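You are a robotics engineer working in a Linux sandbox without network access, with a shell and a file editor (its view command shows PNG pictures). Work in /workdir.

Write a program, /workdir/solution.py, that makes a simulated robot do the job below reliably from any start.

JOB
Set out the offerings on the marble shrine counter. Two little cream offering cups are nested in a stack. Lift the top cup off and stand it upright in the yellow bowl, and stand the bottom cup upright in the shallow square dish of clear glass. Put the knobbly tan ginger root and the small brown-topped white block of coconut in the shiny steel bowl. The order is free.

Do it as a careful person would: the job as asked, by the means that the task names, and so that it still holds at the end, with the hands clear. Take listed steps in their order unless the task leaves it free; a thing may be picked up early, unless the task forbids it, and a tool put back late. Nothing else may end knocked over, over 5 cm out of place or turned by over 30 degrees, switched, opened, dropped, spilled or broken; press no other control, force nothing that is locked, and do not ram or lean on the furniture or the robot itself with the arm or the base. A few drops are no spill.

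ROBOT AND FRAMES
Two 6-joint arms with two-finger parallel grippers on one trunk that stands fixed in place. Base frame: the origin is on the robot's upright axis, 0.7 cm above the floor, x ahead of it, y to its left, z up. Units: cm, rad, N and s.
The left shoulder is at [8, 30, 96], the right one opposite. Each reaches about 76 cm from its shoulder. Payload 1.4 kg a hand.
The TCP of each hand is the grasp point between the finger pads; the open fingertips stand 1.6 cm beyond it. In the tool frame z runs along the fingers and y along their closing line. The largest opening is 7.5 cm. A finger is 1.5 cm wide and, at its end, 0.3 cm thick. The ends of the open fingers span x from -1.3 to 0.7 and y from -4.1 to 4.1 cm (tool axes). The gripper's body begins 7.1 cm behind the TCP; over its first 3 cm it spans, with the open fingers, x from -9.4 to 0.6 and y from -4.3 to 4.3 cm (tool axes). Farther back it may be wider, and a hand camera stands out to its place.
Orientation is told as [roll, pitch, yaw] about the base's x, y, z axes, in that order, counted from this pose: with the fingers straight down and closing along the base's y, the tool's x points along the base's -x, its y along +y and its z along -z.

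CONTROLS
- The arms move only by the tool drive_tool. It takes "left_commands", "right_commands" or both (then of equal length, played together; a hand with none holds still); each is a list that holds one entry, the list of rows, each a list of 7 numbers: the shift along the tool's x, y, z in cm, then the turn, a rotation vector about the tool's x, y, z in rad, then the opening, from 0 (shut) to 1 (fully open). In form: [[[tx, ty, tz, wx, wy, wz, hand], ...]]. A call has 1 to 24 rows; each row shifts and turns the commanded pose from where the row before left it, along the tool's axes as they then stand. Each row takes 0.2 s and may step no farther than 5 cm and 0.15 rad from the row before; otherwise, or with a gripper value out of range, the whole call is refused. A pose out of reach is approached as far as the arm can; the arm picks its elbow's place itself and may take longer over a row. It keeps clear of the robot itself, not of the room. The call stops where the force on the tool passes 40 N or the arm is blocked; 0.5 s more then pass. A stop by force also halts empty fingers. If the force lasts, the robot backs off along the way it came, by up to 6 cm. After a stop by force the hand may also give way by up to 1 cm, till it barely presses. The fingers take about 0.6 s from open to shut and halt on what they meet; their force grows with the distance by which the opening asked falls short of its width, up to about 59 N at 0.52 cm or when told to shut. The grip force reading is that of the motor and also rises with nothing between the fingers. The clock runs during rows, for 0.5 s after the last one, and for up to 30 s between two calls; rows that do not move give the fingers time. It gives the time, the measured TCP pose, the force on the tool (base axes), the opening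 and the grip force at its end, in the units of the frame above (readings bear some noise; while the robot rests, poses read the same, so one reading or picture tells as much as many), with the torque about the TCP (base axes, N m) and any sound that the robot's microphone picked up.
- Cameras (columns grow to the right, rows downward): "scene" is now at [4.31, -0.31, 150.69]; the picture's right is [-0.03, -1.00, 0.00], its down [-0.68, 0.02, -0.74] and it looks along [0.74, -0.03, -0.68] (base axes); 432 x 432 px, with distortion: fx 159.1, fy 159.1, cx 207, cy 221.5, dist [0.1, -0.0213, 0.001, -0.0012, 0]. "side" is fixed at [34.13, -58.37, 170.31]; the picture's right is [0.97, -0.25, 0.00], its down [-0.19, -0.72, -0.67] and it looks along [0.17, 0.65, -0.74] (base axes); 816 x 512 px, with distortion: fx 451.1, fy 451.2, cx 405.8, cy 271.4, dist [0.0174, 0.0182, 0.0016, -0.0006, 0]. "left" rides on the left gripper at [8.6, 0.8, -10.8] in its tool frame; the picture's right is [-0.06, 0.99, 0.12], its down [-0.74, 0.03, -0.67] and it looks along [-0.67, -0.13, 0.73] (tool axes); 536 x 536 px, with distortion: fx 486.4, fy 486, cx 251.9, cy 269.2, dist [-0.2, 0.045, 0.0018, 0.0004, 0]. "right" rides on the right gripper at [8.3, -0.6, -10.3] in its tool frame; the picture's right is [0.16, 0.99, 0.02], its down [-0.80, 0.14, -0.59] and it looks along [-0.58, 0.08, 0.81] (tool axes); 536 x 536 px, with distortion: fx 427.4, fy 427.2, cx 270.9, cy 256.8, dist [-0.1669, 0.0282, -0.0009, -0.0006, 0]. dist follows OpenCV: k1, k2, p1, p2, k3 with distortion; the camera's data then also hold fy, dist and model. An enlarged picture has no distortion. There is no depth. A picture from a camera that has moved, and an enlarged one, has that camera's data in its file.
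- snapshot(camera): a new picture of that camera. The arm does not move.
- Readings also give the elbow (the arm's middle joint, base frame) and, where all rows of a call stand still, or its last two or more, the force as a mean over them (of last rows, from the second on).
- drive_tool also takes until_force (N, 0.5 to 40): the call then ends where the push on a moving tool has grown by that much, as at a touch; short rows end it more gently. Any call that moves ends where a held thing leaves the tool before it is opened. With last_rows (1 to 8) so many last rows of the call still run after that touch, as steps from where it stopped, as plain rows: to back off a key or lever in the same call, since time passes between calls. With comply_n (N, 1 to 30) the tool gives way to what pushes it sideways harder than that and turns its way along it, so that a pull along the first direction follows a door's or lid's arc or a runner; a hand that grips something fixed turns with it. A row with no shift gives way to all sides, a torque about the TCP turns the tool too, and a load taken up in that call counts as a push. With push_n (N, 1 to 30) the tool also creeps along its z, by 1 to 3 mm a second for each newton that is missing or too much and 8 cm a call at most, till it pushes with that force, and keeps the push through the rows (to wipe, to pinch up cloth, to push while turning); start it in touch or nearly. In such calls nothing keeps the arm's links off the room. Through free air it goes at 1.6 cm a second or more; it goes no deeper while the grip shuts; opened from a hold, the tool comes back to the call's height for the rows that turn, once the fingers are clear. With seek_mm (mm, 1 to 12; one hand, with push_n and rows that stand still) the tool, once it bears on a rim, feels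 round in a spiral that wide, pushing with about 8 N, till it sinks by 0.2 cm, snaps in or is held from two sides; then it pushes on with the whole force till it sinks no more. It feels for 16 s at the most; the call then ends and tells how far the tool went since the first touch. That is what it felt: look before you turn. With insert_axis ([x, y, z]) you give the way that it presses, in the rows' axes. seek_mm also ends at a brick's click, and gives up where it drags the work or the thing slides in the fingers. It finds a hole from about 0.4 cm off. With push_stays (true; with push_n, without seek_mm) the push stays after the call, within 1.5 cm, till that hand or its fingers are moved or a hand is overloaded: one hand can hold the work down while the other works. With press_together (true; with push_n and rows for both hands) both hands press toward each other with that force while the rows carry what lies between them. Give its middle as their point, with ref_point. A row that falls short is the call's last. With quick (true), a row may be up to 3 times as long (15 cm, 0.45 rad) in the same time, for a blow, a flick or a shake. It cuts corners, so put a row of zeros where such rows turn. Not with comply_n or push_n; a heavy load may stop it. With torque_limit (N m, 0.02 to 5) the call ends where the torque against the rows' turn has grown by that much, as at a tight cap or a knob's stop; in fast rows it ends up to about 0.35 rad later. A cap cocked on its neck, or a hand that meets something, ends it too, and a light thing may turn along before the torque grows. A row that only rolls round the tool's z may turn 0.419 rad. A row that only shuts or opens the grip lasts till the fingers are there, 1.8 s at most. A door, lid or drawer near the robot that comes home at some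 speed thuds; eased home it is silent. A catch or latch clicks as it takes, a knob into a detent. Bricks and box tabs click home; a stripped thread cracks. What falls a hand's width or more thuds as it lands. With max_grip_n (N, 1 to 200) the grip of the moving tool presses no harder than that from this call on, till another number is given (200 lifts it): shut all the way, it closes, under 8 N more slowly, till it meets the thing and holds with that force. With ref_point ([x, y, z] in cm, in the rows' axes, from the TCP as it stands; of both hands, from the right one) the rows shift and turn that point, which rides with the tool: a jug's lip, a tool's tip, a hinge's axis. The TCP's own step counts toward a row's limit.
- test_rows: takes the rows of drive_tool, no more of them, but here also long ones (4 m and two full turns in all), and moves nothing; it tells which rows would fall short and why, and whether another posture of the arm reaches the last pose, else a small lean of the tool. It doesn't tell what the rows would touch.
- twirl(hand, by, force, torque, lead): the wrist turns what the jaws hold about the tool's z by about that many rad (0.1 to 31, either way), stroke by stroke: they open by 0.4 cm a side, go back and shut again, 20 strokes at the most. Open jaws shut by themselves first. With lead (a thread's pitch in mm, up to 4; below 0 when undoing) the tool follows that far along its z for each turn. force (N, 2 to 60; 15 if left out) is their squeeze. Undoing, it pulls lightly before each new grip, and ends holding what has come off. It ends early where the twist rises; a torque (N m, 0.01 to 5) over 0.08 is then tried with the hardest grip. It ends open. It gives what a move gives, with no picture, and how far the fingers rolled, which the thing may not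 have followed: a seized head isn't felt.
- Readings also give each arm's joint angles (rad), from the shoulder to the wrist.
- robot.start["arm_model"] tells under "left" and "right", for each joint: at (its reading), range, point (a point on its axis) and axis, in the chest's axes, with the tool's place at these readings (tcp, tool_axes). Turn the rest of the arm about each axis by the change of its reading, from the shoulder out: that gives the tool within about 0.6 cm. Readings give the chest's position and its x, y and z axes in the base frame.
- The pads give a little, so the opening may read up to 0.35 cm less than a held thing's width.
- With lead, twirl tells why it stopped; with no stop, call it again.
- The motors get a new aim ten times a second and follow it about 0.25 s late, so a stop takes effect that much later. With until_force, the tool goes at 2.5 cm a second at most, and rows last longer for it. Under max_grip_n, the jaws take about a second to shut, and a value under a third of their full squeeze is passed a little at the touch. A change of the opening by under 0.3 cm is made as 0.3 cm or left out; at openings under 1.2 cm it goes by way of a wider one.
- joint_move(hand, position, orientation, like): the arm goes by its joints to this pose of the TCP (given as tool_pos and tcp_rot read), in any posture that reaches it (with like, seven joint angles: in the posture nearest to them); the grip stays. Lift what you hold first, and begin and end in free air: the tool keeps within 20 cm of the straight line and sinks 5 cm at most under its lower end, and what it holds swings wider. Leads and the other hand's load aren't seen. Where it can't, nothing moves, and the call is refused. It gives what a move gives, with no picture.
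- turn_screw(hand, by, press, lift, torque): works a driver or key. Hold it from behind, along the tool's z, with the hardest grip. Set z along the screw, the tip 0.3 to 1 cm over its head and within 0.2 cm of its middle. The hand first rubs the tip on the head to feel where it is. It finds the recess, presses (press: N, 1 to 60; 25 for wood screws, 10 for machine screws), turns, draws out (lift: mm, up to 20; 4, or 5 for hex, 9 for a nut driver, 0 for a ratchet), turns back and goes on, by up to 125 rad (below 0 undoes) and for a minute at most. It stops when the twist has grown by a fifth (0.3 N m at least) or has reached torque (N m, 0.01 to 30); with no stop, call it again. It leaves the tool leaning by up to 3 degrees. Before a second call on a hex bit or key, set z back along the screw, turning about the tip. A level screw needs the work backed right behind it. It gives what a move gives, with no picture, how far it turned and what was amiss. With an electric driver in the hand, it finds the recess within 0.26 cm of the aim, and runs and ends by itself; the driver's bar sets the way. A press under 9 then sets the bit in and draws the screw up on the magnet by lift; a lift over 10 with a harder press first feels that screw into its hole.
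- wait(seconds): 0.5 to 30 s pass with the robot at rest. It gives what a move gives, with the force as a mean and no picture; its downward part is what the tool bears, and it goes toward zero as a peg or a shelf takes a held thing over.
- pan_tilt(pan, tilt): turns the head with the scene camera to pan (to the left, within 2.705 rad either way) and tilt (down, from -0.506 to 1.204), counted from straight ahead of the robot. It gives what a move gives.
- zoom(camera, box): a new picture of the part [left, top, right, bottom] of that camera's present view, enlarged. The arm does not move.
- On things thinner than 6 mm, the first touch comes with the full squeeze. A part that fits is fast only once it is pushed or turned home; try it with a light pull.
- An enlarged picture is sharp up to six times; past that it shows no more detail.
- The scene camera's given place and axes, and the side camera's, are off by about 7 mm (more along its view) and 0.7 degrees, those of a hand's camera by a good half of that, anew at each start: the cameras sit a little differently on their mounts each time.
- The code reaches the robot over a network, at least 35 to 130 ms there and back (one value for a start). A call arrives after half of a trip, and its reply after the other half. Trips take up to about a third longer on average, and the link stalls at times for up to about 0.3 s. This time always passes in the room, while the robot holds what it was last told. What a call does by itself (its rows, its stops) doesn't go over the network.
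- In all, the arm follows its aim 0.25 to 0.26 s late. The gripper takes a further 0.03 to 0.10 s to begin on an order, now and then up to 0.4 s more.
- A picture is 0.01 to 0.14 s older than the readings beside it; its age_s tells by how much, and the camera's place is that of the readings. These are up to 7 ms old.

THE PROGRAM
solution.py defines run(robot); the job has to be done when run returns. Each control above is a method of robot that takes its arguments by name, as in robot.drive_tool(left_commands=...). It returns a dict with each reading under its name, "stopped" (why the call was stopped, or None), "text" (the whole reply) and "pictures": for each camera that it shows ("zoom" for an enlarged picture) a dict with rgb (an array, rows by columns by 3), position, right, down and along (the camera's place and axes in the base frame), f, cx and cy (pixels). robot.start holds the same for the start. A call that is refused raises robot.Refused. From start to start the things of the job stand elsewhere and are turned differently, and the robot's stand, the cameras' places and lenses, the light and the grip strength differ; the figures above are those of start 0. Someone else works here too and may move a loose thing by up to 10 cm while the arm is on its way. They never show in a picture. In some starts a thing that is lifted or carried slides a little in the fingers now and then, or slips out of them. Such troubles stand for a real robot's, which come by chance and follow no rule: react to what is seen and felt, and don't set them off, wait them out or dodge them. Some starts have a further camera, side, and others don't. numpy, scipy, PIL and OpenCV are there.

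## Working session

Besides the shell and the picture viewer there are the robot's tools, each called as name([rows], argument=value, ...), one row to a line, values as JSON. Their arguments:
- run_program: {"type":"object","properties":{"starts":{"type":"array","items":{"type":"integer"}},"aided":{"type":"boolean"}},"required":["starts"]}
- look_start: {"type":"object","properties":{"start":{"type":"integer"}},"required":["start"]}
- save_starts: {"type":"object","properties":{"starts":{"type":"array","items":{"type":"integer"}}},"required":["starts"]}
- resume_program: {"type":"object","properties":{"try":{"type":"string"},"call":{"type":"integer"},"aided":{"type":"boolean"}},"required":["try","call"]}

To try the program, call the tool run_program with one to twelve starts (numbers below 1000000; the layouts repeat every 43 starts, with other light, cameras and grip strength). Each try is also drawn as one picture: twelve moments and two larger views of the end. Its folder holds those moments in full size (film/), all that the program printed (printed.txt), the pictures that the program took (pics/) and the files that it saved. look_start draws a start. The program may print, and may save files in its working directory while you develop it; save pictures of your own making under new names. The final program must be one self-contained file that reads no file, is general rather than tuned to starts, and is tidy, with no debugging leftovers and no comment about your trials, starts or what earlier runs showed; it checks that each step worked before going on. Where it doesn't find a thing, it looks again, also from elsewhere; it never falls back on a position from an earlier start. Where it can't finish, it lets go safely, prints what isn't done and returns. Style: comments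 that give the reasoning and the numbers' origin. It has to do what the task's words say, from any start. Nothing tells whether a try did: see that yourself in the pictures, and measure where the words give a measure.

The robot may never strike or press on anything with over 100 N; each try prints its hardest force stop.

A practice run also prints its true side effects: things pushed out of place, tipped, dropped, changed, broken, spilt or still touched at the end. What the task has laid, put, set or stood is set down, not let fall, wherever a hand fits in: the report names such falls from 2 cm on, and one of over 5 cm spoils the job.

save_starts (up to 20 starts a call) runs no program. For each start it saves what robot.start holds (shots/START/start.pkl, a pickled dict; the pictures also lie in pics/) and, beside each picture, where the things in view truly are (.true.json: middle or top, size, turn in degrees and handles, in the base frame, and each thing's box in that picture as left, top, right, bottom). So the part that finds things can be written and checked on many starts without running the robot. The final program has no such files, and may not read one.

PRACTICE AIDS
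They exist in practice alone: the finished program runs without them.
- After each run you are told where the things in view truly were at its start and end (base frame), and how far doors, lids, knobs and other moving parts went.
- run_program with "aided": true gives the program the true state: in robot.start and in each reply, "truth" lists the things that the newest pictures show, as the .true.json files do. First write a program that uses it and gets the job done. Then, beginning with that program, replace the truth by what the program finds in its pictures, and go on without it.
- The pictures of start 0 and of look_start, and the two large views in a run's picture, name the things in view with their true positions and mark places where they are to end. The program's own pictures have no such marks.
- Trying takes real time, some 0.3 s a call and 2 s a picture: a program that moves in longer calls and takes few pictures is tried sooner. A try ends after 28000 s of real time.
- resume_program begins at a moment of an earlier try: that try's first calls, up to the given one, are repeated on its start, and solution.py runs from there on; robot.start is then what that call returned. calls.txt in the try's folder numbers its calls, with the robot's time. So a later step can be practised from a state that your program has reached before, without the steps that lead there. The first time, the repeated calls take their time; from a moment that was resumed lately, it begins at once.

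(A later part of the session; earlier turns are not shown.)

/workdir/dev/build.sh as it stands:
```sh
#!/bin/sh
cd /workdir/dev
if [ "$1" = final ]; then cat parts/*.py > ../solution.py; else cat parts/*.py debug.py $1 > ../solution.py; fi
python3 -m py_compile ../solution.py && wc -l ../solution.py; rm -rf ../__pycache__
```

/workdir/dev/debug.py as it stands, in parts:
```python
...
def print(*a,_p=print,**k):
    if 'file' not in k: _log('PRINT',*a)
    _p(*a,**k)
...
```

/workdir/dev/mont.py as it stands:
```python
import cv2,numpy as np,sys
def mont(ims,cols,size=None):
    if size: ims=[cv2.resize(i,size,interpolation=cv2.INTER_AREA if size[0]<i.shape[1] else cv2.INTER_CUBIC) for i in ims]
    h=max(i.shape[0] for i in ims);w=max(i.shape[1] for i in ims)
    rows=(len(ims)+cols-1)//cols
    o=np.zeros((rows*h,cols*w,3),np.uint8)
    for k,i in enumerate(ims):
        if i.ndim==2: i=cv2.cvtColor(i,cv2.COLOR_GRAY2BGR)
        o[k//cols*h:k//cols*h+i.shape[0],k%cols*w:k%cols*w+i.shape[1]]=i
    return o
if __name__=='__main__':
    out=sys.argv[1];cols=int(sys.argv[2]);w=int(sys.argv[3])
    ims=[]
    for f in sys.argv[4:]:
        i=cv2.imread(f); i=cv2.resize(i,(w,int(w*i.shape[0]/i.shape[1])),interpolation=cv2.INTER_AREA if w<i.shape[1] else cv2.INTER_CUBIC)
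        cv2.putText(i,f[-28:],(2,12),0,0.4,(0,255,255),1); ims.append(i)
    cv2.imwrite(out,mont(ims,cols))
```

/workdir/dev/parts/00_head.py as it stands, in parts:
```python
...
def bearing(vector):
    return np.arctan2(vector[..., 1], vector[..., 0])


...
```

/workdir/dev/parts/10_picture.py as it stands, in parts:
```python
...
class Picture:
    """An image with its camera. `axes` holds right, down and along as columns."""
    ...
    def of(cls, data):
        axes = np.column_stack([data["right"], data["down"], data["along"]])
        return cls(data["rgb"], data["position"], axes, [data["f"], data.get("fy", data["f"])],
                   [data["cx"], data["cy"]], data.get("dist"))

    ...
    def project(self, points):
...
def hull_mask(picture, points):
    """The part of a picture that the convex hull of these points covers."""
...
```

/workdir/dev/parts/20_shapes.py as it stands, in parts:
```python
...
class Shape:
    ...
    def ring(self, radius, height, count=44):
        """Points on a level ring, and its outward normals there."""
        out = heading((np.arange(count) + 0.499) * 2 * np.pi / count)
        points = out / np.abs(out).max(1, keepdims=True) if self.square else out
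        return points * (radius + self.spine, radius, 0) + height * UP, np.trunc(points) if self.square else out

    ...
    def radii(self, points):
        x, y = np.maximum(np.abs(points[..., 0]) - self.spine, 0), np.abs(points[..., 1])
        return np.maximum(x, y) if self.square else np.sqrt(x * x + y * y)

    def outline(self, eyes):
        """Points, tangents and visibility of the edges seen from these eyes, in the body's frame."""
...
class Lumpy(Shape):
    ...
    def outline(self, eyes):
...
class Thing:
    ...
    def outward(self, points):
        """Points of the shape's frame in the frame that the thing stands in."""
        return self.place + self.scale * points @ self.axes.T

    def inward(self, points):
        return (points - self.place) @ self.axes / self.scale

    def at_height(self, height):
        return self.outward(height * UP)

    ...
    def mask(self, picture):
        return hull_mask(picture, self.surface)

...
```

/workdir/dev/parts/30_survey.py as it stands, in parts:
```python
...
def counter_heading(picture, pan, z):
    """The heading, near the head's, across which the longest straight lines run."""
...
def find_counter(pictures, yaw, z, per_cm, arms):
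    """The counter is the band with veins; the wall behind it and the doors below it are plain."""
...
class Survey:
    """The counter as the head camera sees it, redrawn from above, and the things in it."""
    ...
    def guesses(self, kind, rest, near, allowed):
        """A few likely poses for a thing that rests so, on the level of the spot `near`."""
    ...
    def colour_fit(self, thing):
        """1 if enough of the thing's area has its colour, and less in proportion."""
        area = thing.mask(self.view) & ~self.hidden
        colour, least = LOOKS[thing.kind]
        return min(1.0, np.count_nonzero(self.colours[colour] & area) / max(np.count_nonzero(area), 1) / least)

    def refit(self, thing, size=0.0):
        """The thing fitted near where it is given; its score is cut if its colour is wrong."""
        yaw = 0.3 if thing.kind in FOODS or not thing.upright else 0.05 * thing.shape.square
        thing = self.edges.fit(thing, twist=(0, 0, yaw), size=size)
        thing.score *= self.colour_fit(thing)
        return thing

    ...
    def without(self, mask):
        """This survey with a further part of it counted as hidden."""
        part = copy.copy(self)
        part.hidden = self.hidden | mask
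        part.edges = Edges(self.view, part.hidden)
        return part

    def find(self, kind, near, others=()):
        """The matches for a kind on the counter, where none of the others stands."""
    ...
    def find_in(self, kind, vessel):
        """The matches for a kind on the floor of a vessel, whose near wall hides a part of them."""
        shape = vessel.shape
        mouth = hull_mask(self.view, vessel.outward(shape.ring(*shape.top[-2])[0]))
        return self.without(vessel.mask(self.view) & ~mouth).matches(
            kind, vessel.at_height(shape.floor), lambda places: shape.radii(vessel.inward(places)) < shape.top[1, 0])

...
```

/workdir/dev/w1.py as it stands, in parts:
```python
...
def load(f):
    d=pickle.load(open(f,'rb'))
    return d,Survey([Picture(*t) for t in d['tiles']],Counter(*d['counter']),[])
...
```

```bash
cd /workdir/dev && cat parts/60_job.py; cat debug.py; cat x3.py
```

```text
# ------------------------------------------------------------------- the job

TRIES = 6  # for each thing: enough for a change of hands, a moved thing and a slip, twice over


class Scene:
    """What stands where on the counter, as the head camera last saw it."""

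    def __init__(self, robot, arms):
        self.robot, self.arms = robot, arms
        self.wide = Picture.of(robot.snapshot(camera="scene")["pictures"]["scene"])
        # One picture gives no distances: the top is first taken to be as high as the shoulders,
        # and then moved along the sight lines till the two bowls come out at their size.
        z, eye = arms[0].base[2], self.wide.position[2]
        yaw = counter_heading(self.wide, bearing(self.wide.axes[:, 2]), z)
        self.counter = find_counter([self.wide], yaw, z, 3, arms)
        pictures = self.enlargements()
        survey = Survey(pictures, self.counter, arms)
        bowls = [survey.find(kind, self.counter.middle) for kind in ("yellow", "steel")]
        scale = np.mean([max(found, key=lambda bowl: bowl.score).scale for found in bowls if found] or [1.0])
        self.counter = find_counter(pictures, yaw, eye - (eye - z) / scale, 8, arms)
        # While the cups are nested, "top cup" stands for the stack and there is no "bottom cup".
        self.things = {kind: Thing(kind, self.counter.middle) for kind in (*VESSELS, *FOODS)}
        self.things["top cup"] = Thing("stack", self.counter.middle)
        self.missing = set(self.things)  # those whose place isn't known, or that are in a hand
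        self.ornaments, self.chart = [], None
        self.review(pictures)

    def enlargements(self, middles=np.linspace(-0.8, 0.8, 5) * SPAN, reach=15):
        """Enlarged pictures of the stretches of the counter that lie within `reach` cm of these middles."""
        counter, pictures = self.counter, []
        for along in middles:
            corners = [counter.leftward * (along + aside) + counter.inward * depth + counter.z * UP
                       for aside in (-reach, reach) for depth in (counter.front - 6, counter.back + 8)]
            uv = self.wide.project(np.array(corners)).clip(0, self.wide.rgb.shape[1::-1])
            if np.ptp(uv, axis=0).min() > 12:
                box = np.r_[uv.min(0), uv.max(0)].astype(int).tolist()
                pictures.append(Picture.of(self.robot.zoom(camera="scene", box=box)["pictures"]["zoom"]))
        return pictures

    def known(self, *but):
        return [thing for name, thing in self.things.items() if name not in (*but, *self.missing)]

    def is_home(self, name):
        if name not in self.things or name not in HOMES or {name, HOMES[name]} & self.missing:
            return False
        home = self.things[HOMES[name]]
        return home.shape.radii(home.inward(self.things[name].middle)) < home.shape.top[-2, 0] - 1

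    def review(self, pictures=None):
        """Look over the whole counter, with the arms out of the way, and find everything anew."""
        survey = Survey(pictures or self.enlargements(), self.counter, self.arms)
        if "top cup" in self.missing and "bottom cup" in self.things:
            self.check_nesting(survey)
        for name in self.things:
            self.seek(survey, name)
        self.ornaments = survey.ornaments(self.known())
        self.chart = survey.chart(self.known())

    def glance(self, place):
        """Look past the arm at what stands about this place, for someone may have moved it."""
        survey = Survey(self.enlargements([place @ self.counter.leftward], 24), self.counter, self.arms)
        for name, thing in self.things.items():
            if name not in self.missing and not self.is_home(name) and survey.shows(thing):
                self.seek(survey, name)
                if name in self.missing:
                    raise Setback(f"the {VESSELS.get(name, name)} is no longer where it was")

    def check_nesting(self, survey):
        """A top cup that is lost may have dropped back into the other."""
        cup = self.things["bottom cup"]
        stack = survey.refit(Thing("stack", cup.place, cup.axes, cup.scale))
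        if stack.score > max(MATCH, survey.refit(cup).score):
            del self.things["bottom cup"]
            self.things["top cup"] = stack
            self.missing -= {"top cup", "bottom cup"}

    def seek(self, survey, name):
        """Look for a thing at its last place, and failing that, all over the counter and in the vessels."""
        last, home = self.things[name], self.is_home(name)
        found = [] if home or name in self.missing else [survey.refit(last)]
        if not found or found[0].score < MATCH:
            found += survey.find(last.kind, last.place, self.known(name) + self.ornaments)
            if name in HOMES and last.kind != "stack":
                taken = {HOMES[other] for other in HOMES if self.is_home(other)} - {HOMES[name]}
                for vessel in [HOMES[name]] if home else VESSELS.keys() - taken - self.missing:
                    found += survey.find_in(last.kind, self.things[vessel])

        def merit(thing):  # a match where the thing was counts for more than a stray one
            return thing.score + 0.1 * (length(thing.place - last.place) < 2.5)

        best = max(found, key=merit, default=None)
        if home and name in FOODS and not (best and merit(best) > MATCH + 0.1):
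            return  # let go inside the rim and not on the counter: the bowl's near wall hides it
        if best and merit(best) > MATCH:
            self.things[name] = best
            self.missing.discard(name)
        else:
            self.missing.add(name)

    def spots_in_home(self, name, arm):
        """Places for a thing on its vessel's floor, and what each costs."""
        home = self.things[HOMES[name]]
        way = bearing(home.place - arm.base)
        if name in FOODS:  # to one side, so that both lie on the floor; in a far bowl, on the near slope
            short, aside = combinations((-1.2, 0, 1.2, 2.4, 3.4), (-1.6, 0, 1.6))
            costs = 0.05 * short ** 2 + 1.2 * ((aside == 0) & (short < 2))
        else:
            room = home.shape.top[1, 0] * home.scale - SHAPES["cup"].wall[0, 0]
            short, aside = combinations(np.array([-0.5, -0.25, 0, 0.25, 0.5, 0.7]) * room, [0.0])
            costs = 3 * (short / room) ** 2
        spots = (home.at_height(home.shape.floor) - short[:, None] * heading(way)
                 + aside[:, None] * heading(way + np.pi / 2))
        return spots, costs

    def free_spots(self, arms, near):
        """Bare places on the counter, in the head's view, that these arms reach well, and what each costs."""
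        counter, obstacles = self.counter, self.known() + self.ornaments
        along, depth = combinations(np.arange(-SPAN, SPAN, 2.5), np.arange(counter.front + 6, counter.back - 6, 2.5))
        spots = along[:, None] * counter.leftward + depth[:, None] * counter.inward + counter.z * UP
        sight_lines = spots + np.linspace(0, 10, 4)[:, None, None] * unit(self.wide.position - spots)
        gaps = np.min([thing.distance(sight_lines) for thing in obstacles], (0, 1))
        costs = 0.01 * length(spots - near) + np.maximum(5.5 - gaps, 0) ** 2
        for arm in arms:
            axes = orientation(bearing(spots - arm.base), 42 * DEGREE)
            costs += Planner(arm, counter, obstacles).strain(spots + 2.2 * UP, axes, FULL_OPENING).clip(0, 30)
            costs += (np.maximum(length(spots - arm.base) - 50, 0) / 6) ** 2
        best = np.argsort(costs)[:4]
        return spots[best], costs[best]


class Job:
    def __init__(self, robot):
        self.arms = [Arm(robot, hand) for hand in SIDES]
        self.troubles = Setback, robot.Refused
        for arm in self.arms:
            # The hands start below the top and near its edge: they come straight up, then fold.
            position, axes = arm.pose()
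            raised = np.array([min(position[0], 37.5), position[1], max(position[2], 100.5)])
            arm.follow([arm.joints(raised, axes), arm.folded()])
        self.scene = Scene(robot, self.arms)

    def planner(self, arm, *but):
        return Planner(arm, self.scene.counter, self.scene.known(*but) + self.scene.ornaments)

    def confirm(self, arm, name, doubt=0.35):
        """Look from the hand: is the thing within about `doubt` cm of its place? If so, that is refined."""
        edges, thing = arm.look(self.scene.chart), self.scene.things[name]
        yaw = 0.08 if thing.kind in FOODS else 0.02 * thing.shape.square
        seen = edges.fit(thing, shift=(doubt, doubt, 0.1), twist=(0, 0, yaw), soft=6)
        if seen.score < 0.33:
            return False
        too_high = (seen.place - thing.place) * UP  # it stands on the counter, so this is the hand's error
        arm.shift = arm.shift - too_high
        self.scene.things[name] = seen.moved(-too_high)
        return True

    def pick(self, arm, name, grasp, spots):
        """Take a thing up, with a grasp that suits the spots where it is to go."""
        scene = self.scene

        def sighted(doubt):
            if not self.confirm(arm, name, doubt):
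                raise Setback(f"the {name} is no longer where it was")
            return scene.things[name]

        arm.opening = FULL_OPENING
        self.planner(arm).go_to_see(grasp.position + 7 * UP, grasp.axes, 7)
        sighted(0.35)
        scene.glance(grasp.position)
        thing = scene.things[name]
        _, grasp = self.planner(arm, name).transfer(thing, *spots)
        if not grasp:
            raise Setback(f"there is no way to take the {name}")
        offset = grasp.position - thing.place
        arm.opening = grasp.opening
        self.planner(arm).go(arm.nearest(grasp.position + 3.2 * UP, grasp.axes))
        thing = sighted(0.25)
        for _ in range(3):
            arm.settle(arm.nearest(thing.place + offset, grasp.axes))
            # From down here the camera sees the flat foods edge-on, which tells little but their height.
            thing = sighted(0.05 if name in FOODS else 0.15)
            if length(thing.place + offset - arm.pose()[0]) < (0.25 if thing.kind == "stack" else 0.35):
                break
        if not arm.take(lifted(thing), grasp.width):
            raise Setback(f"the fingers missed the {name}")
        position, axes = arm.pose()
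        scene.things[name] = lifted(thing)
        scene.missing.add(name)
        if thing.kind == "stack":
            scene.things["bottom cup"] = Thing("cup", thing.place, thing.axes, thing.scale)
            self.part_cups(arm)
        arm.follow([arm.nearest(position + rise * UP, axes) for rise in (2, 4.2)], pace=1.0)
        arm.look(scene.chart)

    def part_cups(self, arm):
        """Nested cups cling. Raise the top one just a little, and watch the other slide off it."""
        (position, axes), lower = arm.pose(), self.scene.things["bottom cup"]
        arm.settle(arm.nearest(position + 0.8 * UP, axes), 0.2, 3)
        for _ in range(10):
            arm.pause(3.0)
            picture = arm.photo().moved(*arm.pose())
            edges = Edges(picture, ~picture.valid)
            standing, hanging = (edges.fit(cup, shift=(0.2, 0.2, 0.06), soft=4)
                                 for cup in (lower, lower.moved(arm.pose()[0] - position)))
            if standing.score > hanging.score + 0.05:
                return
        arm.settle(arm.nearest(position, axes), 0.2, 2)
        arm.release()
        raise Setback("the cups don't come apart")

    def landing(self, arm, spots):
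        landing = self.planner(arm).landing(arm.held, arm.width(), *spots)
        if landing.position is None:
            raise Setback(f"the {arm.hand} hand can't set its load down there")
        return landing

    def bring_home(self, arm, name):
        """Carry the load over its vessel, checking from before it and from above that it is still there."""
        scene, home = self.scene, HOMES[name]
        last_seen = np.full(3, np.inf)
        for _ in range(4):
            landing, vessel = self.landing(arm, scene.spots_in_home(name, arm)), scene.things[home]
            self.planner(arm).go_to_see(landing.above + UP, landing.axes, 11)
            seen = self.confirm(arm, home)
            if not seen:
                scene.glance(vessel.place)
            if not seen or length(scene.things[home].place - vessel.place) > 1.5:
                continue
            # From above, little of the vessel may be in view; then a second look from here decides.
            unmoved, last_seen = length(scene.things[home].place - last_seen) < 1, scene.things[home].place
            self.planner(arm).go(arm.nearest(landing.above, landing.axes))
            if self.confirm(arm, home, 0.25) or unmoved:
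                return self.set_down(arm, name, self.landing(arm, scene.spots_in_home(name, arm)))
        raise Setback(f"the {VESSELS[home]} is no longer where it was")

    def put_on_counter(self, arm, name, spots):
        landing = self.landing(arm, spots)
        self.planner(arm).go(arm.nearest(landing.above + UP, landing.axes))
        arm.look(self.scene.chart)
        self.set_down(arm, name, self.landing(arm, spots))

    def set_down(self, arm, name, landing):
        """Lower the load and let go. The bowls are light and tip if pressed, so the hand stops just short."""
        short = 0.35 if name in FOODS else 0.05
        arm.settle(arm.nearest(landing.position + (short + 1.0) * UP, landing.axes), 0.2, 2)
        arm.settle(arm.nearest(landing.position + short * UP, landing.axes), 0.3, 1)
        self.scene.things[name] = arm.load().levelled(landing.spot[2])
        self.scene.missing.discard(name)
        arm.release()
        arm.follow([arm.nearest(place, landing.axes) for place in np.linspace(arm.pose()[0], landing.above, 3)[1:]], 1.2)

    def plan(self, name):
        """The arm and the grasp for a thing, and the spots on the counter if it has to change hands."""
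        scene, thing = self.scene, self.scene.things[name]
        direct = [(*self.planner(arm, name).transfer(thing, *scene.spots_in_home(name, arm)), arm) for arm in self.arms]
        _, grasp, arm = min(direct, key=lambda plan: plan[0])
        if grasp:
            return arm, grasp, None
        first, second = (min(self.arms, key=lambda arm: length(end.place - arm.base))
                         for end in (thing, scene.things[HOMES[name]]))
        halt = scene.free_spots({first, second}, thing.place)
        _, grasp = self.planner(first, name).transfer(thing, *halt)
        if not grasp:
            raise Setback(f"there is no way to take the {name}")
        return first, grasp, halt

    def move(self, name):
        arm, grasp, halt = self.plan(name)
        try:
            self.pick(arm, name, grasp, halt or self.scene.spots_in_home(name, arm))
            if halt:
                self.put_on_counter(arm, name, halt)
            else:
                self.bring_home(arm, name)
        except self.troubles as trouble:
            print(f"Moving the {name}: {trouble}.")
            self.back_off(arm, name)
        self.fold(arm)
        self.scene.review()

    def back_off(self, arm, name):
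        """Leave a step that failed: set the load down on bare marble, and rise over all that is loose."""
        if arm.held:
            with contextlib.suppress(*self.troubles):
                self.put_on_counter(arm, name, self.scene.free_spots([arm], arm.pose()[0]))
        if arm.held:
            arm.release()
        position, axes = arm.pose()
        rise = max(self.scene.counter.z + 11 - position[2], 0)
        arm.follow([arm.nearest(position + share * rise * UP, axes) for share in (0.3, 0.6, 1)], 1.5)

    def fold(self, arm):
        self.planner(arm).go(arm.folded())
        arm.trim = np.zeros(6)

    def work(self):
        scene, tries = self.scene, dict.fromkeys(HOMES, 0)
        while True:
            undone = [name for name in HOMES if not scene.is_home(name)]
            ready = [name for name in undone if name in scene.things and tries[name] < TRIES]
            if not ready:
                break
            name = min(ready, key=tries.get)
            tries[name] += 1
            try:
                if {name, HOMES[name]} & scene.missing:
                    scene.review()
                    tries[name] += 2
                else:
                    self.move(name)
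            except self.troubles as trouble:
                print(f"Moving the {name}: {trouble}.")
        for name in undone:
            print(f"Not done: the {name} isn't seen in the {VESSELS[HOMES[name]]}.")


def run(robot):
    Job(robot).work()


# ===== development wrappers (not part of the final program)
import pickle as _pk, time as _tm, traceback as _tb
np.set_printoptions(precision=2,suppress=True,linewidth=200)
_NM={'offering cup':'cup','yellow dish':'yellow','glass ashtray':'glass','fresh ginger root':'ginger','weighing bowl':'steel','dried coconut piece':'coconut'}
_G={'t':0,'n':0,'calls':0,'J':[],'tiles':[]}
def _log(*a):
    with open('log.txt','a') as f: print(f"{_G['calls']:3d} {_G['t']:6.1f}",*[f'{x:.2f}' if isinstance(x,(float,np.floating)) else x for x in a],file=f)
def _draw(pic,things,tag,flip=True,hidden=None):
    im=np.clip(pic.rgb,0,255).astype(np.uint8)[...,::-1].copy()
    if hidden is not None: cv2.drawContours(im,cv2.findContours(hidden.astype(np.uint8),1,1)[0],-1,(255,128,0),1)
    for th in things:
        p,t,v=th.shape.outline(th.inward(pic.position)[None])
        for u in pic.project(th.outward(p[0][v[0]])): cv2.circle(im,tuple(int(x) for x in np.round(u).clip(-999,9999)),1,(0,0,255),-1)
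    if flip: im=im[::-1,::-1].copy()
    cv2.putText(im,f"{_G['calls']} {tag}",(4,22),0,.7,(0,255,255),2);cv2.imwrite(f"{'h' if flip else 's'}{_G['calls']:03d}.jpg",im)
def _wrap(cls,name,after):
    if not hasattr(cls,name): return
    f=getattr(cls,name)
    def g(self,*a,**k):
        t0=_tm.process_time();r=f(self,*a,**k);_G['dt']=_tm.process_time()-t0;after(self,r,*a,**k);return r
    setattr(cls,name,g)
def _ori(R): return f'yaw {bearing(R[:,2])/DEGREE:.0f} tilt {np.arccos(-R[2,2])/DEGREE:.0f}'
def _lean(th): return np.arccos(np.clip(th.axes[2,2],-1,1))/DEGREE
def _fit(s,r,th,*a,**k):
    _G['fit']=(s,r,th)
    if k.get('soft')==4: _log('   part',r.score,r.place-th.place)
_wrap(Edges,'fit',_fit)
_wrap(Chart,'locate',lambda s,r,*a:_G.update(loc=r is not None))
def _look(s,r,*a):
    _log('  look',s.hand[0],'reg' if _G['loc'] else 'NOREG',s.shift,s.wrist_error[3:]/DEGREE,*(['held',s.held.middle,f'lean {_lean(s.load()):.0f}',s.held.score] if s.held else []))
    _draw(r.picture,[s.load()] if s.held else [],'look')
_wrap(Arm,'look',_look)
_c=Job.confirm
def _confirm(s,arm,name,*a,**k):
    try: return _c(s,arm,name,*a,**k)
    finally:
        E,r,th=_G['fit'];_log('  confirm',name,r.score,r.place-th.place);_draw(E.picture,[r]+([arm.load()] if arm.held else []),f'{name} {r.score:.2f}')
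Job.confirm=_confirm
_wrap(Arm,'settle',lambda s,r,j,*a,**k:_log('  settle',s.pose()[0]-s.pose_at(j)[0],'trim',(s.trim*1e3).round().astype(int),'F',s.reply[s.hand+'_ft_force']))
_wrap(Arm,'grip',lambda s,r,o,*a:_log('  grip',float(o),'->',s.width(),s.reply[s.hand+'_finger_force']))
_wrap(Arm,'drive',lambda s,r,st,*a,**k:_G['J'].append((s.hand,len(st),s.aim,s.sense,s.trim,s.measured())))
_wrap(Planner,'transfer',lambda s,r,th,*a,**k:_log('transfer',s.arm.hand,th.kind,f"reach {length((th.place-s.arm.base)*LEVEL)-2:.0f}",*([r[0],'grasp',r[1].cost,_ori(r[1].axes),r[1].width] if r[1] else ['none']),f"{_G['dt']:.1f}s"))
_wrap(Survey,'__init__',lambda s,r,*a:_G.update(survey=s))
def _upd(s,r,*a,tag='survey'):
    _log(tag,*([f'z {s.counter.z:.1f} {s.counter.front:.0f}-{s.counter.back:.0f}'] if a else []),*[f'|{n[:3]} '+('MISSING' if n in s.missing else f'{t.place[0]:.1f},{t.place[1]:.1f} {t.score:.2f}'+'H'*int(s.is_home(n))) for n,t in s.things.items()],f"{_G['dt']:.1f}s")
    if tag=='survey' and _G['truth']: _log('  truth',*[f"|{n[:4]} {t['centre'][0]},{t['centre'][1]} y{t['yaw']:.0f} t{t.get('tilt',0)}" for n,t in _G['truth'].items()])
    _draw(_G['survey'].view,s.known()+s.ornaments,'',False,_G['survey'].hidden)
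_wrap(Scene,'review',_upd);_wrap(Scene,'glance',lambda s,r,*a:_upd(s,r,tag='  glance'))
_wrap(Job,'landing',lambda s,r,*a:_log('  landing',r.cost,_ori(r.axes),'fall',r.fall,f"{_G['dt']:.1f}s"))
def _tiles(s,r,*a,**k):
    _pk.dump(dict(tiles=[(p.rgb.astype(np.uint8),p.position,p.axes,p.focal,p.centre) for p in r],counter=(s.counter.z,s.counter.yaw,s.counter.front,s.counter.back),
        things={n:(t.kind,t.place,t.axes,t.scale) for n,t in getattr(s,'things',{}).items()},truth=list(_G['truth'].values())),open(f"tiles{_G['calls']:03d}.pkl",'wb'))
_wrap(Scene,'enlargements',_tiles)
class _Spy:
    def __init__(s,r): s._r=r;_G['truth']={}
    def __getattr__(s,n):
        f=getattr(s._r,n)
        if n in ('start','Refused'): return f
        def g(**k):
            r=f(**k);_G['calls']+=1;_G['t']=r.get('time_s',_G['t'])
            if r.get('stopped'): _log('STOPPED',r['stopped'])
            for key in r:
                if 'reach' in key or 'sound' in key or 'heard' in key: _log('NOTE',key,r[key])
            cups=[t for t in r.get('truth',[]) if t['name']=='offering cup']
            for t in r.get('truth',[]):
                if t['name'] in _NM:
                    key=_NM[t['name']]
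                    if key=='cup':
                        if len(cups)<2: continue
                        key+=str(cups.index(t))
                    o=_G['truth'].get(key)
                    if o and key in ('yellow','steel','glass') and length(np.subtract(o['centre'],t['centre']))>.35: _log('TRUTH moved',key,o['centre'],t['centre'])
                    _G['truth'][key]=t
            return r
        return g
_run=run
def print(*a,_p=print,**k):
    if 'file' not in k: _log('PRINT',*a)
    _p(*a,**k)
def run(robot):
    try: _run(_Spy(robot))
    except BaseException: _log(_tb.format_exc());raise
    finally: _pk.dump(_G['J'],open('joints.pkl','wb'));_log('end cpu',_tm.process_time())

# development only: open the fingers in mid-carry, once for each thing
_DROP={'left':set(HOMES),'name':None,'open':None,'count':0}
_rng=np.random.default_rng()
_bh=Job.bring_home
def _bring(self,arm,name):
    if name in _DROP['left']:
        _DROP['left'].discard(name);_DROP['name']=name;_DROP['count']=int(_rng.integers(2,_DROP.get('most',11)))
    try: return _bh(self,arm,name)
    finally: _DROP['name']=None
Job.bring_home=_bring
_dr=Arm.drive
def _drive(self,steps):
    if _DROP['name'] and self.held:
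        if _DROP['count']<len(steps):
            k=_DROP['count'];steps=(steps+[steps[-1]]*3)[:k+3];_DROP['open']=min((self.width()+1.5)/7.5,1)
            name=_DROP['name'];_DROP['name']=None
            _dr(self,steps);_log('INJECT',name,'height',self.load().surface[:,2].min())
            self.held_width=99;self.feel_load()
        _DROP['count']-=len(steps)
    _dr(self,steps)
Arm.drive=_drive
_ga=_Spy.__getattr__
def _ga2(s,n):
    g=_ga(s,n)
    if n!='drive_tool' or _DROP['open'] is None: return g
    def h(**k):
        rows=(k.get('left_commands') or k.get('right_commands'))[0]
        for r in rows[-3:]: r[6]=_DROP['open']
        _DROP['open']=None
        return g(**k)
    return h
_Spy.__getattr__=_ga2
```

```bash
cd /workdir/dev && cp -r parts old/parts_run015 && sh build.sh final && cat w1.py lib.py
```

```text
1468 ../solution.py
from lib import *
import glob,pickle,sys,time,re
def load(f):
    d=pickle.load(open(f,'rb'))
    return d,Survey([Picture(*t) for t in d['tiles']],Counter(*d['counter']),[])
NM={'offering cup':'cup','fresh ginger root':'ginger','dried coconut piece':'coconut'}
def restname(t):
    up=t.axes[2]
    return int(round(np.degrees(np.arctan2(up[1],up[2])))) if abs(up[0])<.5 else 'y'
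if __name__=='__main__':
  seen=set()
  for run in sorted(glob.glob('../runs/015_*')):
    for f in sorted(glob.glob(run+'/tiles*.pkl')):
        d=pickle.load(open(f,'rb'))
        if len(d['tiles'])<3 or not d['things']: continue
        todo=[t for t in d['truth'] if t['name'] in NM and t.get('tilt',0)>40 and (run,t['name'],round(t['yaw']/15)) not in seen]
        if not todo: continue
        d,S=load(f)
        ves={k:max(S.find(k,S.counter.middle),key=lambda t:t.score) for k in ('yellow','steel')}
        off=ves['yellow'].middle-[t for t in d['truth'] if t['name']=='yellow dish'][0]['centre']
        for t in todo:
            seen.add((run,t['name'],round(t['yaw']/15)));k=NM[t['name']];c=t['centre']+off
            inside=[v for v in ves.values() if length((v.place-c)*LEVEL)<4]
            if inside and k!='cup': continue
            t0=time.time()
            found=S.find_in(k,inside[0]) if inside else S.find(k,c+[4,-5,0],list(ves.values()))
            best={}
            for x in sorted(found,key=lambda x:x.score):
                if length((x.middle-c)*LEVEL)<3: best[restname(x)]=x
            false=[x.score for x in found if all(length((x.middle-off-u['centre'])*LEVEL)>4 for u in d['truth'] if u['name'] in NM)]
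            print(run[-7:],k,'IN' if inside else '',t['tilt'],t['yaw'],'|',*[f"{r}:{x.score:.2f} d{length((x.middle-c)*LEVEL):.1f}" for r,x in sorted(best.items(),key=lambda p:-p[1].score)],'| false',np.round(max(false+[0]),2),f'{time.time()-t0:.1f}s')
import glob,pickle,os,sys,time
_D=os.path.dirname(os.path.abspath(__file__))
for _f in sorted(glob.glob(_D+'/parts/*.py')): exec(compile(open(_f).read(),_f,'exec'))
from mont import mont
np.set_printoptions(precision=2,suppress=True,linewidth=160)
NAMES={'offering cup':'cup','yellow dish':'yellow','glass ashtray':'glass','fresh ginger root':'ginger','weighing bowl':'steel','dried coconut piece':'coconut'}
def logs(pat='006_*'):
    for f in sorted(glob.glob(f'/workdir/runs/{pat}/log.pkl')):
        yield int(f.split('start')[1].split('/')[0]),pickle.load(open(f,'rb'))
def tr(truth):
    T={}
    for t in truth: T.setdefault(NAMES.get(t['name'],t['name']),t)
    return T
def bgr(rgb): return np.clip(rgb,0,255).astype(np.uint8)[...,::-1].copy()
```

run_program(starts=[51,45,48,50])

```text
start 51: the program ran to its end; ended at 304 s after 197 calls; force stops 0; side effects: none; picture: runs/016_start51/film.png
truly, at the start (base frame, cm): offering cup middle [59.7, -17.1, 98.5], turned 175.0 degrees; yellow dish middle [59.4, -30.8, 98.6], turned -16.0 degrees; offering cup middle [59.7, -17.1, 97.3], turned 175.0 degrees; glass ashtray middle [56.9, -50.1, 96.8], turned 167.0 degrees; fresh ginger root middle [57.8, 9.7, 96.6], turned 2.0 degrees; weighing bowl middle [76.8, -8.0, 98.3], turned -120.0 degrees; dried coconut piece middle [61.6, 25.3, 96.3], turned 4.0 degrees; incense bowl middle [70.1, 38.8, 100.1], turned 124.0 degrees
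truly, at the end (base frame, cm): offering cup middle [59.5, -30.7, 97.7], turned 164.0 degrees; yellow dish middle [59.4, -30.8, 98.6], turned -16.0 degrees; offering cup middle [57.5, -50.0, 98.2], turned 145.0 degrees; glass ashtray middle [56.9, -50.1, 96.8], turned 167.0 degrees; fresh ginger root middle [76.3, -8.1, 97.0], turned -22.0 degrees; weighing bowl middle [76.7, -8.1, 98.3], turned -120.0 degrees; dried coconut piece middle [73.8, -8.6, 98.3], turned -78.0 degrees
Moving the bottom cup: the bottom cup is no longer where it was.
Not done: the bottom cup isn't seen in the glass dish.

start 45: the program ran to its end; ended at 190 s after 122 calls; force stops 0; side effects: none; picture: runs/016_start45/film.png
truly, at the start (base frame, cm): offering cup middle [51.8, 31.6, 98.5], turned -137.0 degrees; yellow dish middle [60.4, 23.0, 98.6], turned -44.0 degrees; offering cup middle [51.8, 31.6, 97.4], turned -137.0 degrees; glass ashtray middle [67.9, 9.5, 96.9], turned -74.0 degrees; fresh ginger root middle [42.6, 58.4, 96.7], turned 66.0 degrees; weighing bowl middle [56.7, 47.0, 98.4], turned 113.0 degrees; dried coconut piece middle [25.6, 68.1, 96.4], turned -7.0 degrees; incense bowl middle [16.9, 77.5, 100.1], turned -173.0 degrees; pagoda ornament middle [35.9, 75.0, 108.4], turned -149.0 degrees; pagoda ornament middle [16.2, 98.0, 104.6], turned -112.0 degrees
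truly, at the end (base frame, cm): offering cup middle [60.8, 22.9, 97.8], turned -163.0 degrees; yellow dish middle [60.5, 23.0, 98.6], turned -44.0 degrees; offering cup middle [67.4, 9.7, 98.3], turned -160.0 degrees; glass ashtray middle [67.9, 9.5, 96.9], turned -74.0 degrees; fresh ginger root middle [57.8, 46.5, 97.1], turned -32.0 degrees; weighing bowl middle [56.8, 46.9, 98.4], turned 112.0 degrees; dried coconut piece middle [58.7, 45.5, 99.0], turned -83.0 degrees

start 48: the program ran to its end; ended at 200 s after 121 calls; force stops 0; side effects: none; picture: runs/016_start48/film.png
truly, at the start (base frame, cm): offering cup middle [53.2, -10.5, 97.2], turned 180.0 degrees; yellow dish middle [58.3, -24.3, 97.2], turned -97.0 degrees; offering cup middle [53.2, -10.5, 96.0], turned 180.0 degrees; glass ashtray middle [52.6, -44.6, 95.4], turned 105.0 degrees; fresh ginger root middle [61.6, 24.9, 95.3], turned 107.0 degrees; weighing bowl middle [66.3, -1.3, 97.0], turned -105.0 degrees; dried coconut piece middle [56.6, 15.6, 95.0], turned 39.0 degrees; incense bowl middle [58.2, 45.6, 98.7], turned 126.0 degrees; pagoda ornament middle [73.3, 31.5, 105.9], turned 140.0 degrees; pagoda ornament middle [73.5, -29.1, 108.5], turned 159.0 degrees
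truly, at the end (base frame, cm): offering cup middle [58.1, -24.6, 96.4], turned 163.0 degrees; yellow dish middle [58.3, -24.3, 97.2], turned -97.0 degrees; offering cup middle [52.8, -45.0, 96.8], turned 137.0 degrees; glass ashtray middle [52.6, -44.6, 95.4], turned 105.0 degrees; fresh ginger root middle [66.7, -1.7, 95.7], turned 146.0 degrees; weighing bowl middle [66.3, -1.3, 97.0], turned -105.0 degrees; dried coconut piece middle [67.0, 0.5, 96.2], turned -19.0 degrees

start 50: the program ran to its end; ended at 196 s after 137 calls; force stops 0; side effects: none; picture: runs/016_start50/film.png
truly, at the start (base frame, cm): offering cup middle [54.8, 6.5, 98.7], turned 179.0 degrees; yellow dish middle [65.8, 0.2, 98.7], turned -178.0 degrees; offering cup middle [54.8, 6.5, 97.5], turned 179.0 degrees; glass ashtray middle [50.6, -27.8, 97.0], turned 16.0 degrees; fresh ginger root middle [61.9, 39.0, 96.8], turned 108.0 degrees; weighing bowl middle [64.7, 21.9, 98.5], turned -145.0 degrees; dried coconut piece middle [55.0, 47.5, 96.5], turned 76.0 degrees; pagoda ornament middle [72.1, -19.5, 110.4], turned 171.0 degrees
truly, at the end (base frame, cm): offering cup middle [66.5, 0.3, 97.9], turned 170.0 degrees; yellow dish middle [65.8, 0.2, 98.7], turned -178.0 degrees; offering cup middle [51.2, -27.8, 98.4], turned 146.0 degrees; glass ashtray middle [50.6, -27.8, 97.0], turned 16.0 degrees; fresh ginger root middle [65.3, 21.7, 97.2], turned 83.0 degrees; weighing bowl middle [64.7, 21.9, 98.5], turned -145.0 degrees; dried coconut piece middle [63.0, 22.7, 98.1], turned -5.0 degrees
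```

View /workdir/runs/016_start51/film.png

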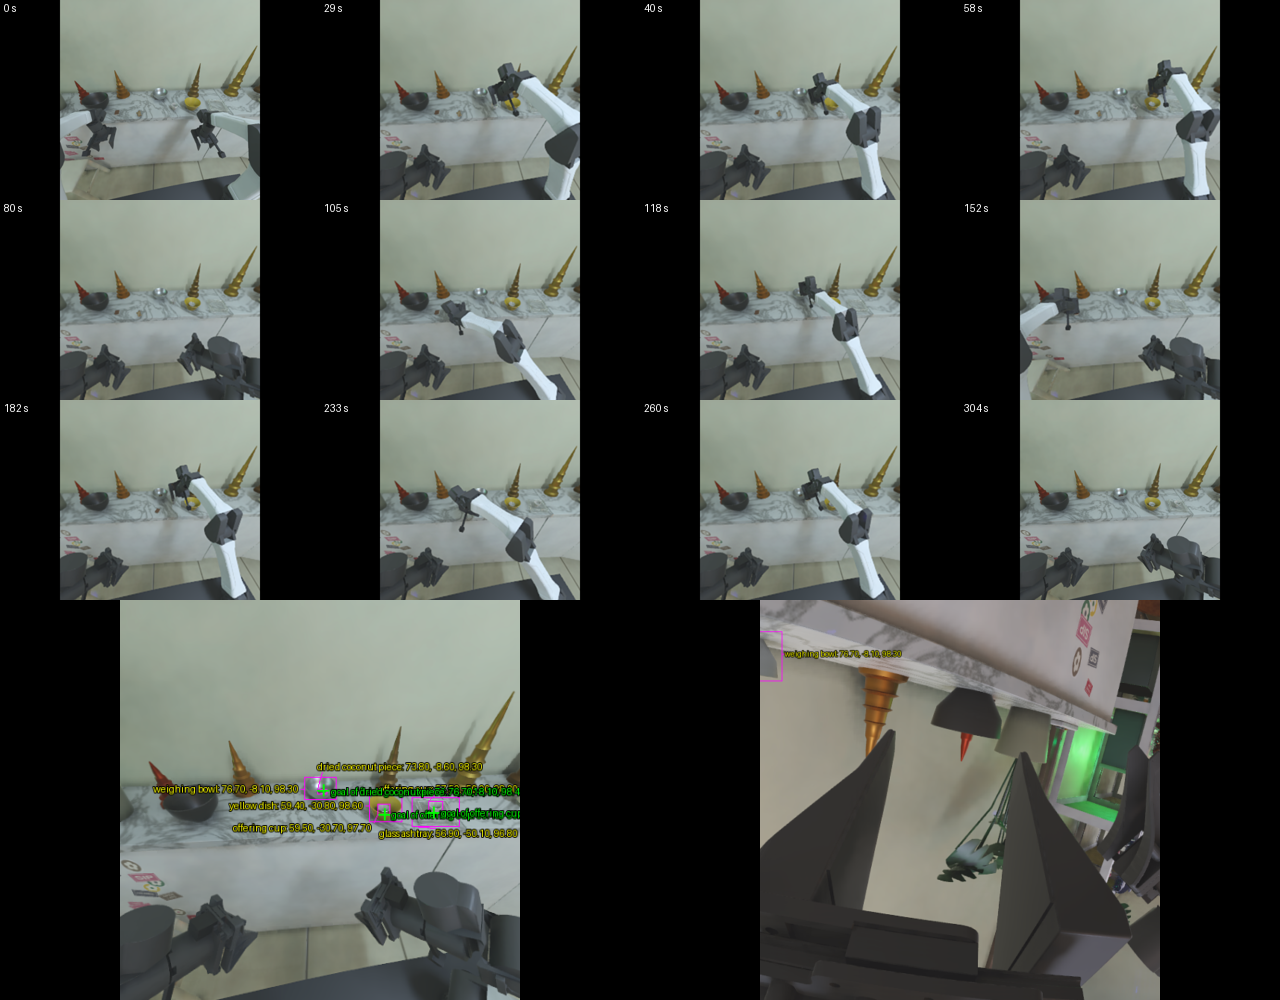

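```bash
cd /workdir/runs/016_start51 && ls . pics | head -150 | tr '\n' ' '; tail -40 calls.txt
```

```text
.: calls.txt film film.png pics printed.txt solution.py  pics: 000_left.json 000_left.png 000_right.json 000_right.png 000_scene.json 000_scene.png 000_side.json 000_side.png 004_scene.json 004_scene.png 005_zoom.json 005_zoom.png 006_zoom.json 006_zoom.png 007_zoom.json 007_zoom.png 008_zoom.json 008_zoom.png 009_zoom.json 009_zoom.png 012_right.json 012_right.png 013_zoom.json 013_zoom.png 015_right.json 015_right.png 020_right.json 020_right.png 027_right.json 027_right.png 030_right.json 030_right.png 032_right.json 032_right.png 034_right.json 034_right.png 044_zoom.json 044_zoom.png 045_zoom.json 045_zoom.png 046_zoom.json 046_zoom.png 047_zoom.json 047_zoom.png 048_zoom.json 048_zoom.png 052_right.json 052_right.png 053_zoom.json 053_zoom.png 055_right.json 055_right.png 059_zoom.json 059_zoom.png 060_zoom.json 060_zoom.png 061_zoom.json 061_zoom.png 062_zoom.json 062_zoom.png 063_zoom.json 063_zoom.png 066_right.json 066_right.png 067_zoom.json 067_zoom.png 069_right.json 069_right.png 078_right.json 078_right.png 085_right.json 085_right.png 089_right.json 089_right.png 091_right.json 091_right.png 094_right.json 094_right.png 103_zoom.json 103_zoom.png 104_zoom.json 104_zoom.png 105_zoom.json 105_zoom.png 106_zoom.json 106_zoom.png 107_zoom.json 107_zoom.png 110_left.json 110_left.png 111_zoom.json 111_zoom.png 113_left.json 113_left.png 116_left.json 116_left.png 120_left.json 120_left.png 122_left.json 122_left.png 131_zoom.json 131_zoom.png 132_zoom.json 132_zoom.png 133_zoom.json 133_zoom.png 134_zoom.json 134_zoom.png 136_zoom.json 136_zoom.png 139_right.json 139_right.png 140_zoom.json 140_zoom.png 142_right.json 142_right.png 149_right.json 149_right.png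 153_right.json 153_right.png 155_right.json 155_right.png 157_right.json 157_right.png 165_zoom.json 165_zoom.png 166_zoom.json 166_zoom.png 167_zoom.json 167_zoom.png 168_zoom.json 168_zoom.png 169_zoom.json 169_zoom.png 172_right.json 172_right.png 173_zoom.json 173_zoom.png 175_right.json 175_right.png 177_right.json 158 246.6 s drive_tool
159 247.3 s drive_tool
160 247.4 s snapshot
161 248.6 s drive_tool
162 249.6 s drive_tool
163 250.4 s drive_tool
164 251.2 s drive_tool
165 251.9 s drive_tool
166 252.7 s drive_tool
167 252.8 s snapshot
168 255.3 s drive_tool
169 257.1 s drive_tool
170 257.1 s snapshot
171 260.1 s drive_tool
172 260.2 s snapshot
173 263.0 s drive_tool
174 263.1 s snapshot
175 264.2 s drive_tool
176 265.4 s drive_tool
177 266.2 s drive_tool
178 267.2 s drive_tool
179 268.0 s drive_tool
180 269.2 s drive_tool
181 270.4 s drive_tool
182 275.8 s drive_tool
183 275.9 s zoom
184 276.0 s zoom
185 276.0 s zoom
186 276.1 s zoom
187 276.2 s zoom
188 289.8 s zoom
189 289.8 s zoom
190 289.9 s zoom
191 290.0 s zoom
192 290.1 s zoom
193 304.1 s zoom
194 304.1 s zoom
195 304.2 s zoom
196 304.3 s zoom
197 304.4 s zoom
```

```bash
cd /workdir/dev && ls ../runs/016_start51/pics/*zoom.png | tail -5; python3 mont.py m.png 2 640 $(ls ../runs/016_start51/pics/*zoom.png | tail -5 | head -2) ../runs/016_start51/pics/052_right.png ../runs/016_start51/pics/055_right.png
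```

```text
../runs/016_start51/pics/220_zoom.png
../runs/016_start51/pics/222_zoom.png
../runs/016_start51/pics/223_zoom.png
../runs/016_start51/pics/224_zoom.png
../runs/016_start51/pics/225_zoom.png
```

View /workdir/dev/m.png

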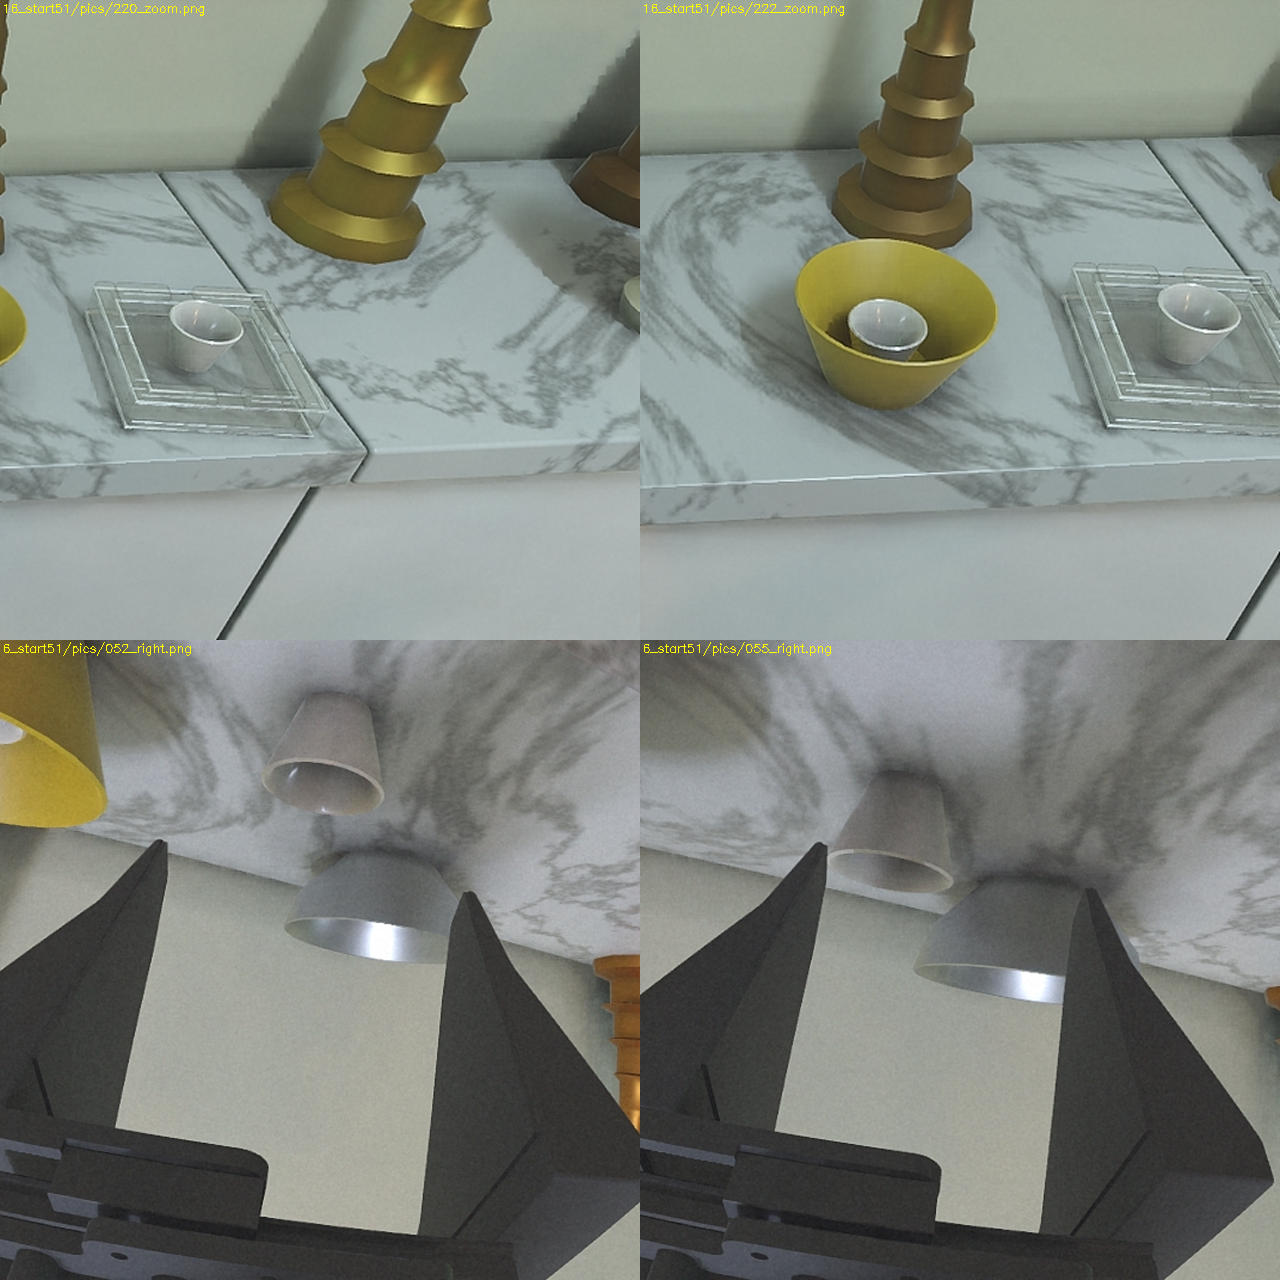

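```bash
cd /workdir/dev && cat > w2.py <<'EOF'
from lib import *
import json
def pic(f):
    d=json.load(open(f[:-4]+'.json'));d['rgb']=cv2.imread(f)[...,::-1]
    return Picture.of(d)
def scene_of(run,files):
    wide=pic(sorted(glob.glob(run+'/pics/*scene.png'))[1])
    z,eye=96,wide.position[2]
    yaw=counter_heading(wide,bearing(wide.axes[:,2]),z)
    c=find_counter([wide],yaw,z,3,[])
    first=[pic(f) for f in sorted(glob.glob(run+'/pics/*zoom.png'))[:5]]
    S=Survey(first,c,[])
    sc=np.mean([max(S.find(k,c.middle),key=lambda b:b.score).scale for k in('yellow','steel')])
    c=find_counter(first,yaw,eye-(eye-z)/sc,8,[])
    return Survey(first,c,[]),Survey([pic(f) for f in files],c,[])
if __name__=='__main__':
    run='../runs/016_start51'
    S0,S=scene_of(run,sorted(glob.glob(run+'/pics/*zoom.png'))[-5:])
    g=max(S0.find('glass',S.counter.middle),key=lambda b:b.score);print(g.place,g.score,g.scale)
    for i in range(4): g=S.refit(g);print(g.place,g.score)
    for t in S.find('glass',g.place): print('find',t.place,t.score)
    for t in S.find_in('cup',g): print('in',t.place,t.axes[2,2],t.score)
    for t in S.find('cup',g.place,[g]): print('on',t.place,t.axes[2,2],t.score)
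EOF
cat ../runs/016_start51/pics/220_zoom.json; python3 w2.py
```

```text
{"position": [4.26, -1.33, 150.78], "right": [-0.1477, -0.989, 0.0], "down": [-0.6632, 0.0991, -0.7419], "along": [0.7337, -0.1096, -0.6705], "f": 742.1, "cx": -242.0, "cy": 242.9, "age_s": 0.029}[ 55.72 -48.85  97.19] 0.541322786626771 1.0247450125450015
[ 55.73 -48.86  97.19] 0.5135544583380428
[ 55.74 -48.86  97.19] 0.5135577642197214
[ 55.73 -48.86  97.19] 0.5134059542496866
[ 55.73 -48.86  97.19] 0.5134190075038807
find [ 55.73 -48.86  97.19] 0.5088762477719747
on [ 58.36 -29.55  97.19] 1.0 0.5006209319100358
```

```bash
cd /workdir/dev && cat > w3.py <<'EOF'
from w2 import *
def draw(view,things,c,r=110,hidden=None,z=3):
    uv=view.project(c).astype(int);x0,y0=max(uv[0]-r,0),max(uv[1]-r,0)
    im=bgr(view.rgb)
    if hidden is not None: im[hidden]=im[hidden]*.7
    im=cv2.resize(im[y0:y0+2*r,x0:x0+2*r],None,fx=z,fy=z,interpolation=cv2.INTER_CUBIC)
    for i,th in enumerate(things):
        p,t,v=th.shape.outline(th.inward(view.position)[None])
        for u in view.project(th.outward(p[0][v[0]])): cv2.circle(im,tuple(int(x) for x in np.round((u-(x0,y0)+.5)*z)),1,[(0,0,255),(255,0,0),(0,160,0)][i%3],-1)
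    return im
if __name__=='__main__':
    run='../runs/016_start51'
    S0,S=scene_of(run,sorted(glob.glob(run+'/pics/*zoom.png'))[-5:])
    g=max(S0.find('glass',S.counter.middle),key=lambda b:b.score)
    shape=g.shape
    mouth = hull_mask(S.view, g.outward(shape.ring(*shape.top[-2])[0]))
    ims=[]
    for T in (S.without(g.mask(S.view)&~mouth),S):
        out=[]
        for x in T.guesses('cup',(0,0),g.at_height(1.2),lambda p:shape.radii(g.inward(p))<4.6):
            f=T.refit(x,.025);print(x.place,T.colour_fit(x),f.place,f.score,f.scale);out.append(f)
        ims.append(draw(T.view,[max(out,key=lambda t:t.score),g],g.middle,hidden=T.hidden))
    cv2.imwrite('m.png',np.hstack(ims))
EOF
python3 w3.py
```

```text
[ 55.87 -48.25  98.42] 1.0 [ 55.99 -48.42  98.42] 0.45606241628330196 0.9924552075560575
[ 51.55 -47.5   98.42] 1.0 [ 51.65 -47.45  98.42] 0.19829671100068907 0.9942696936761676
[ 55.87 -48.25  98.42] 1.0 [ 55.98 -48.43  98.42] 0.4794557792447988 0.9889331436239748
```

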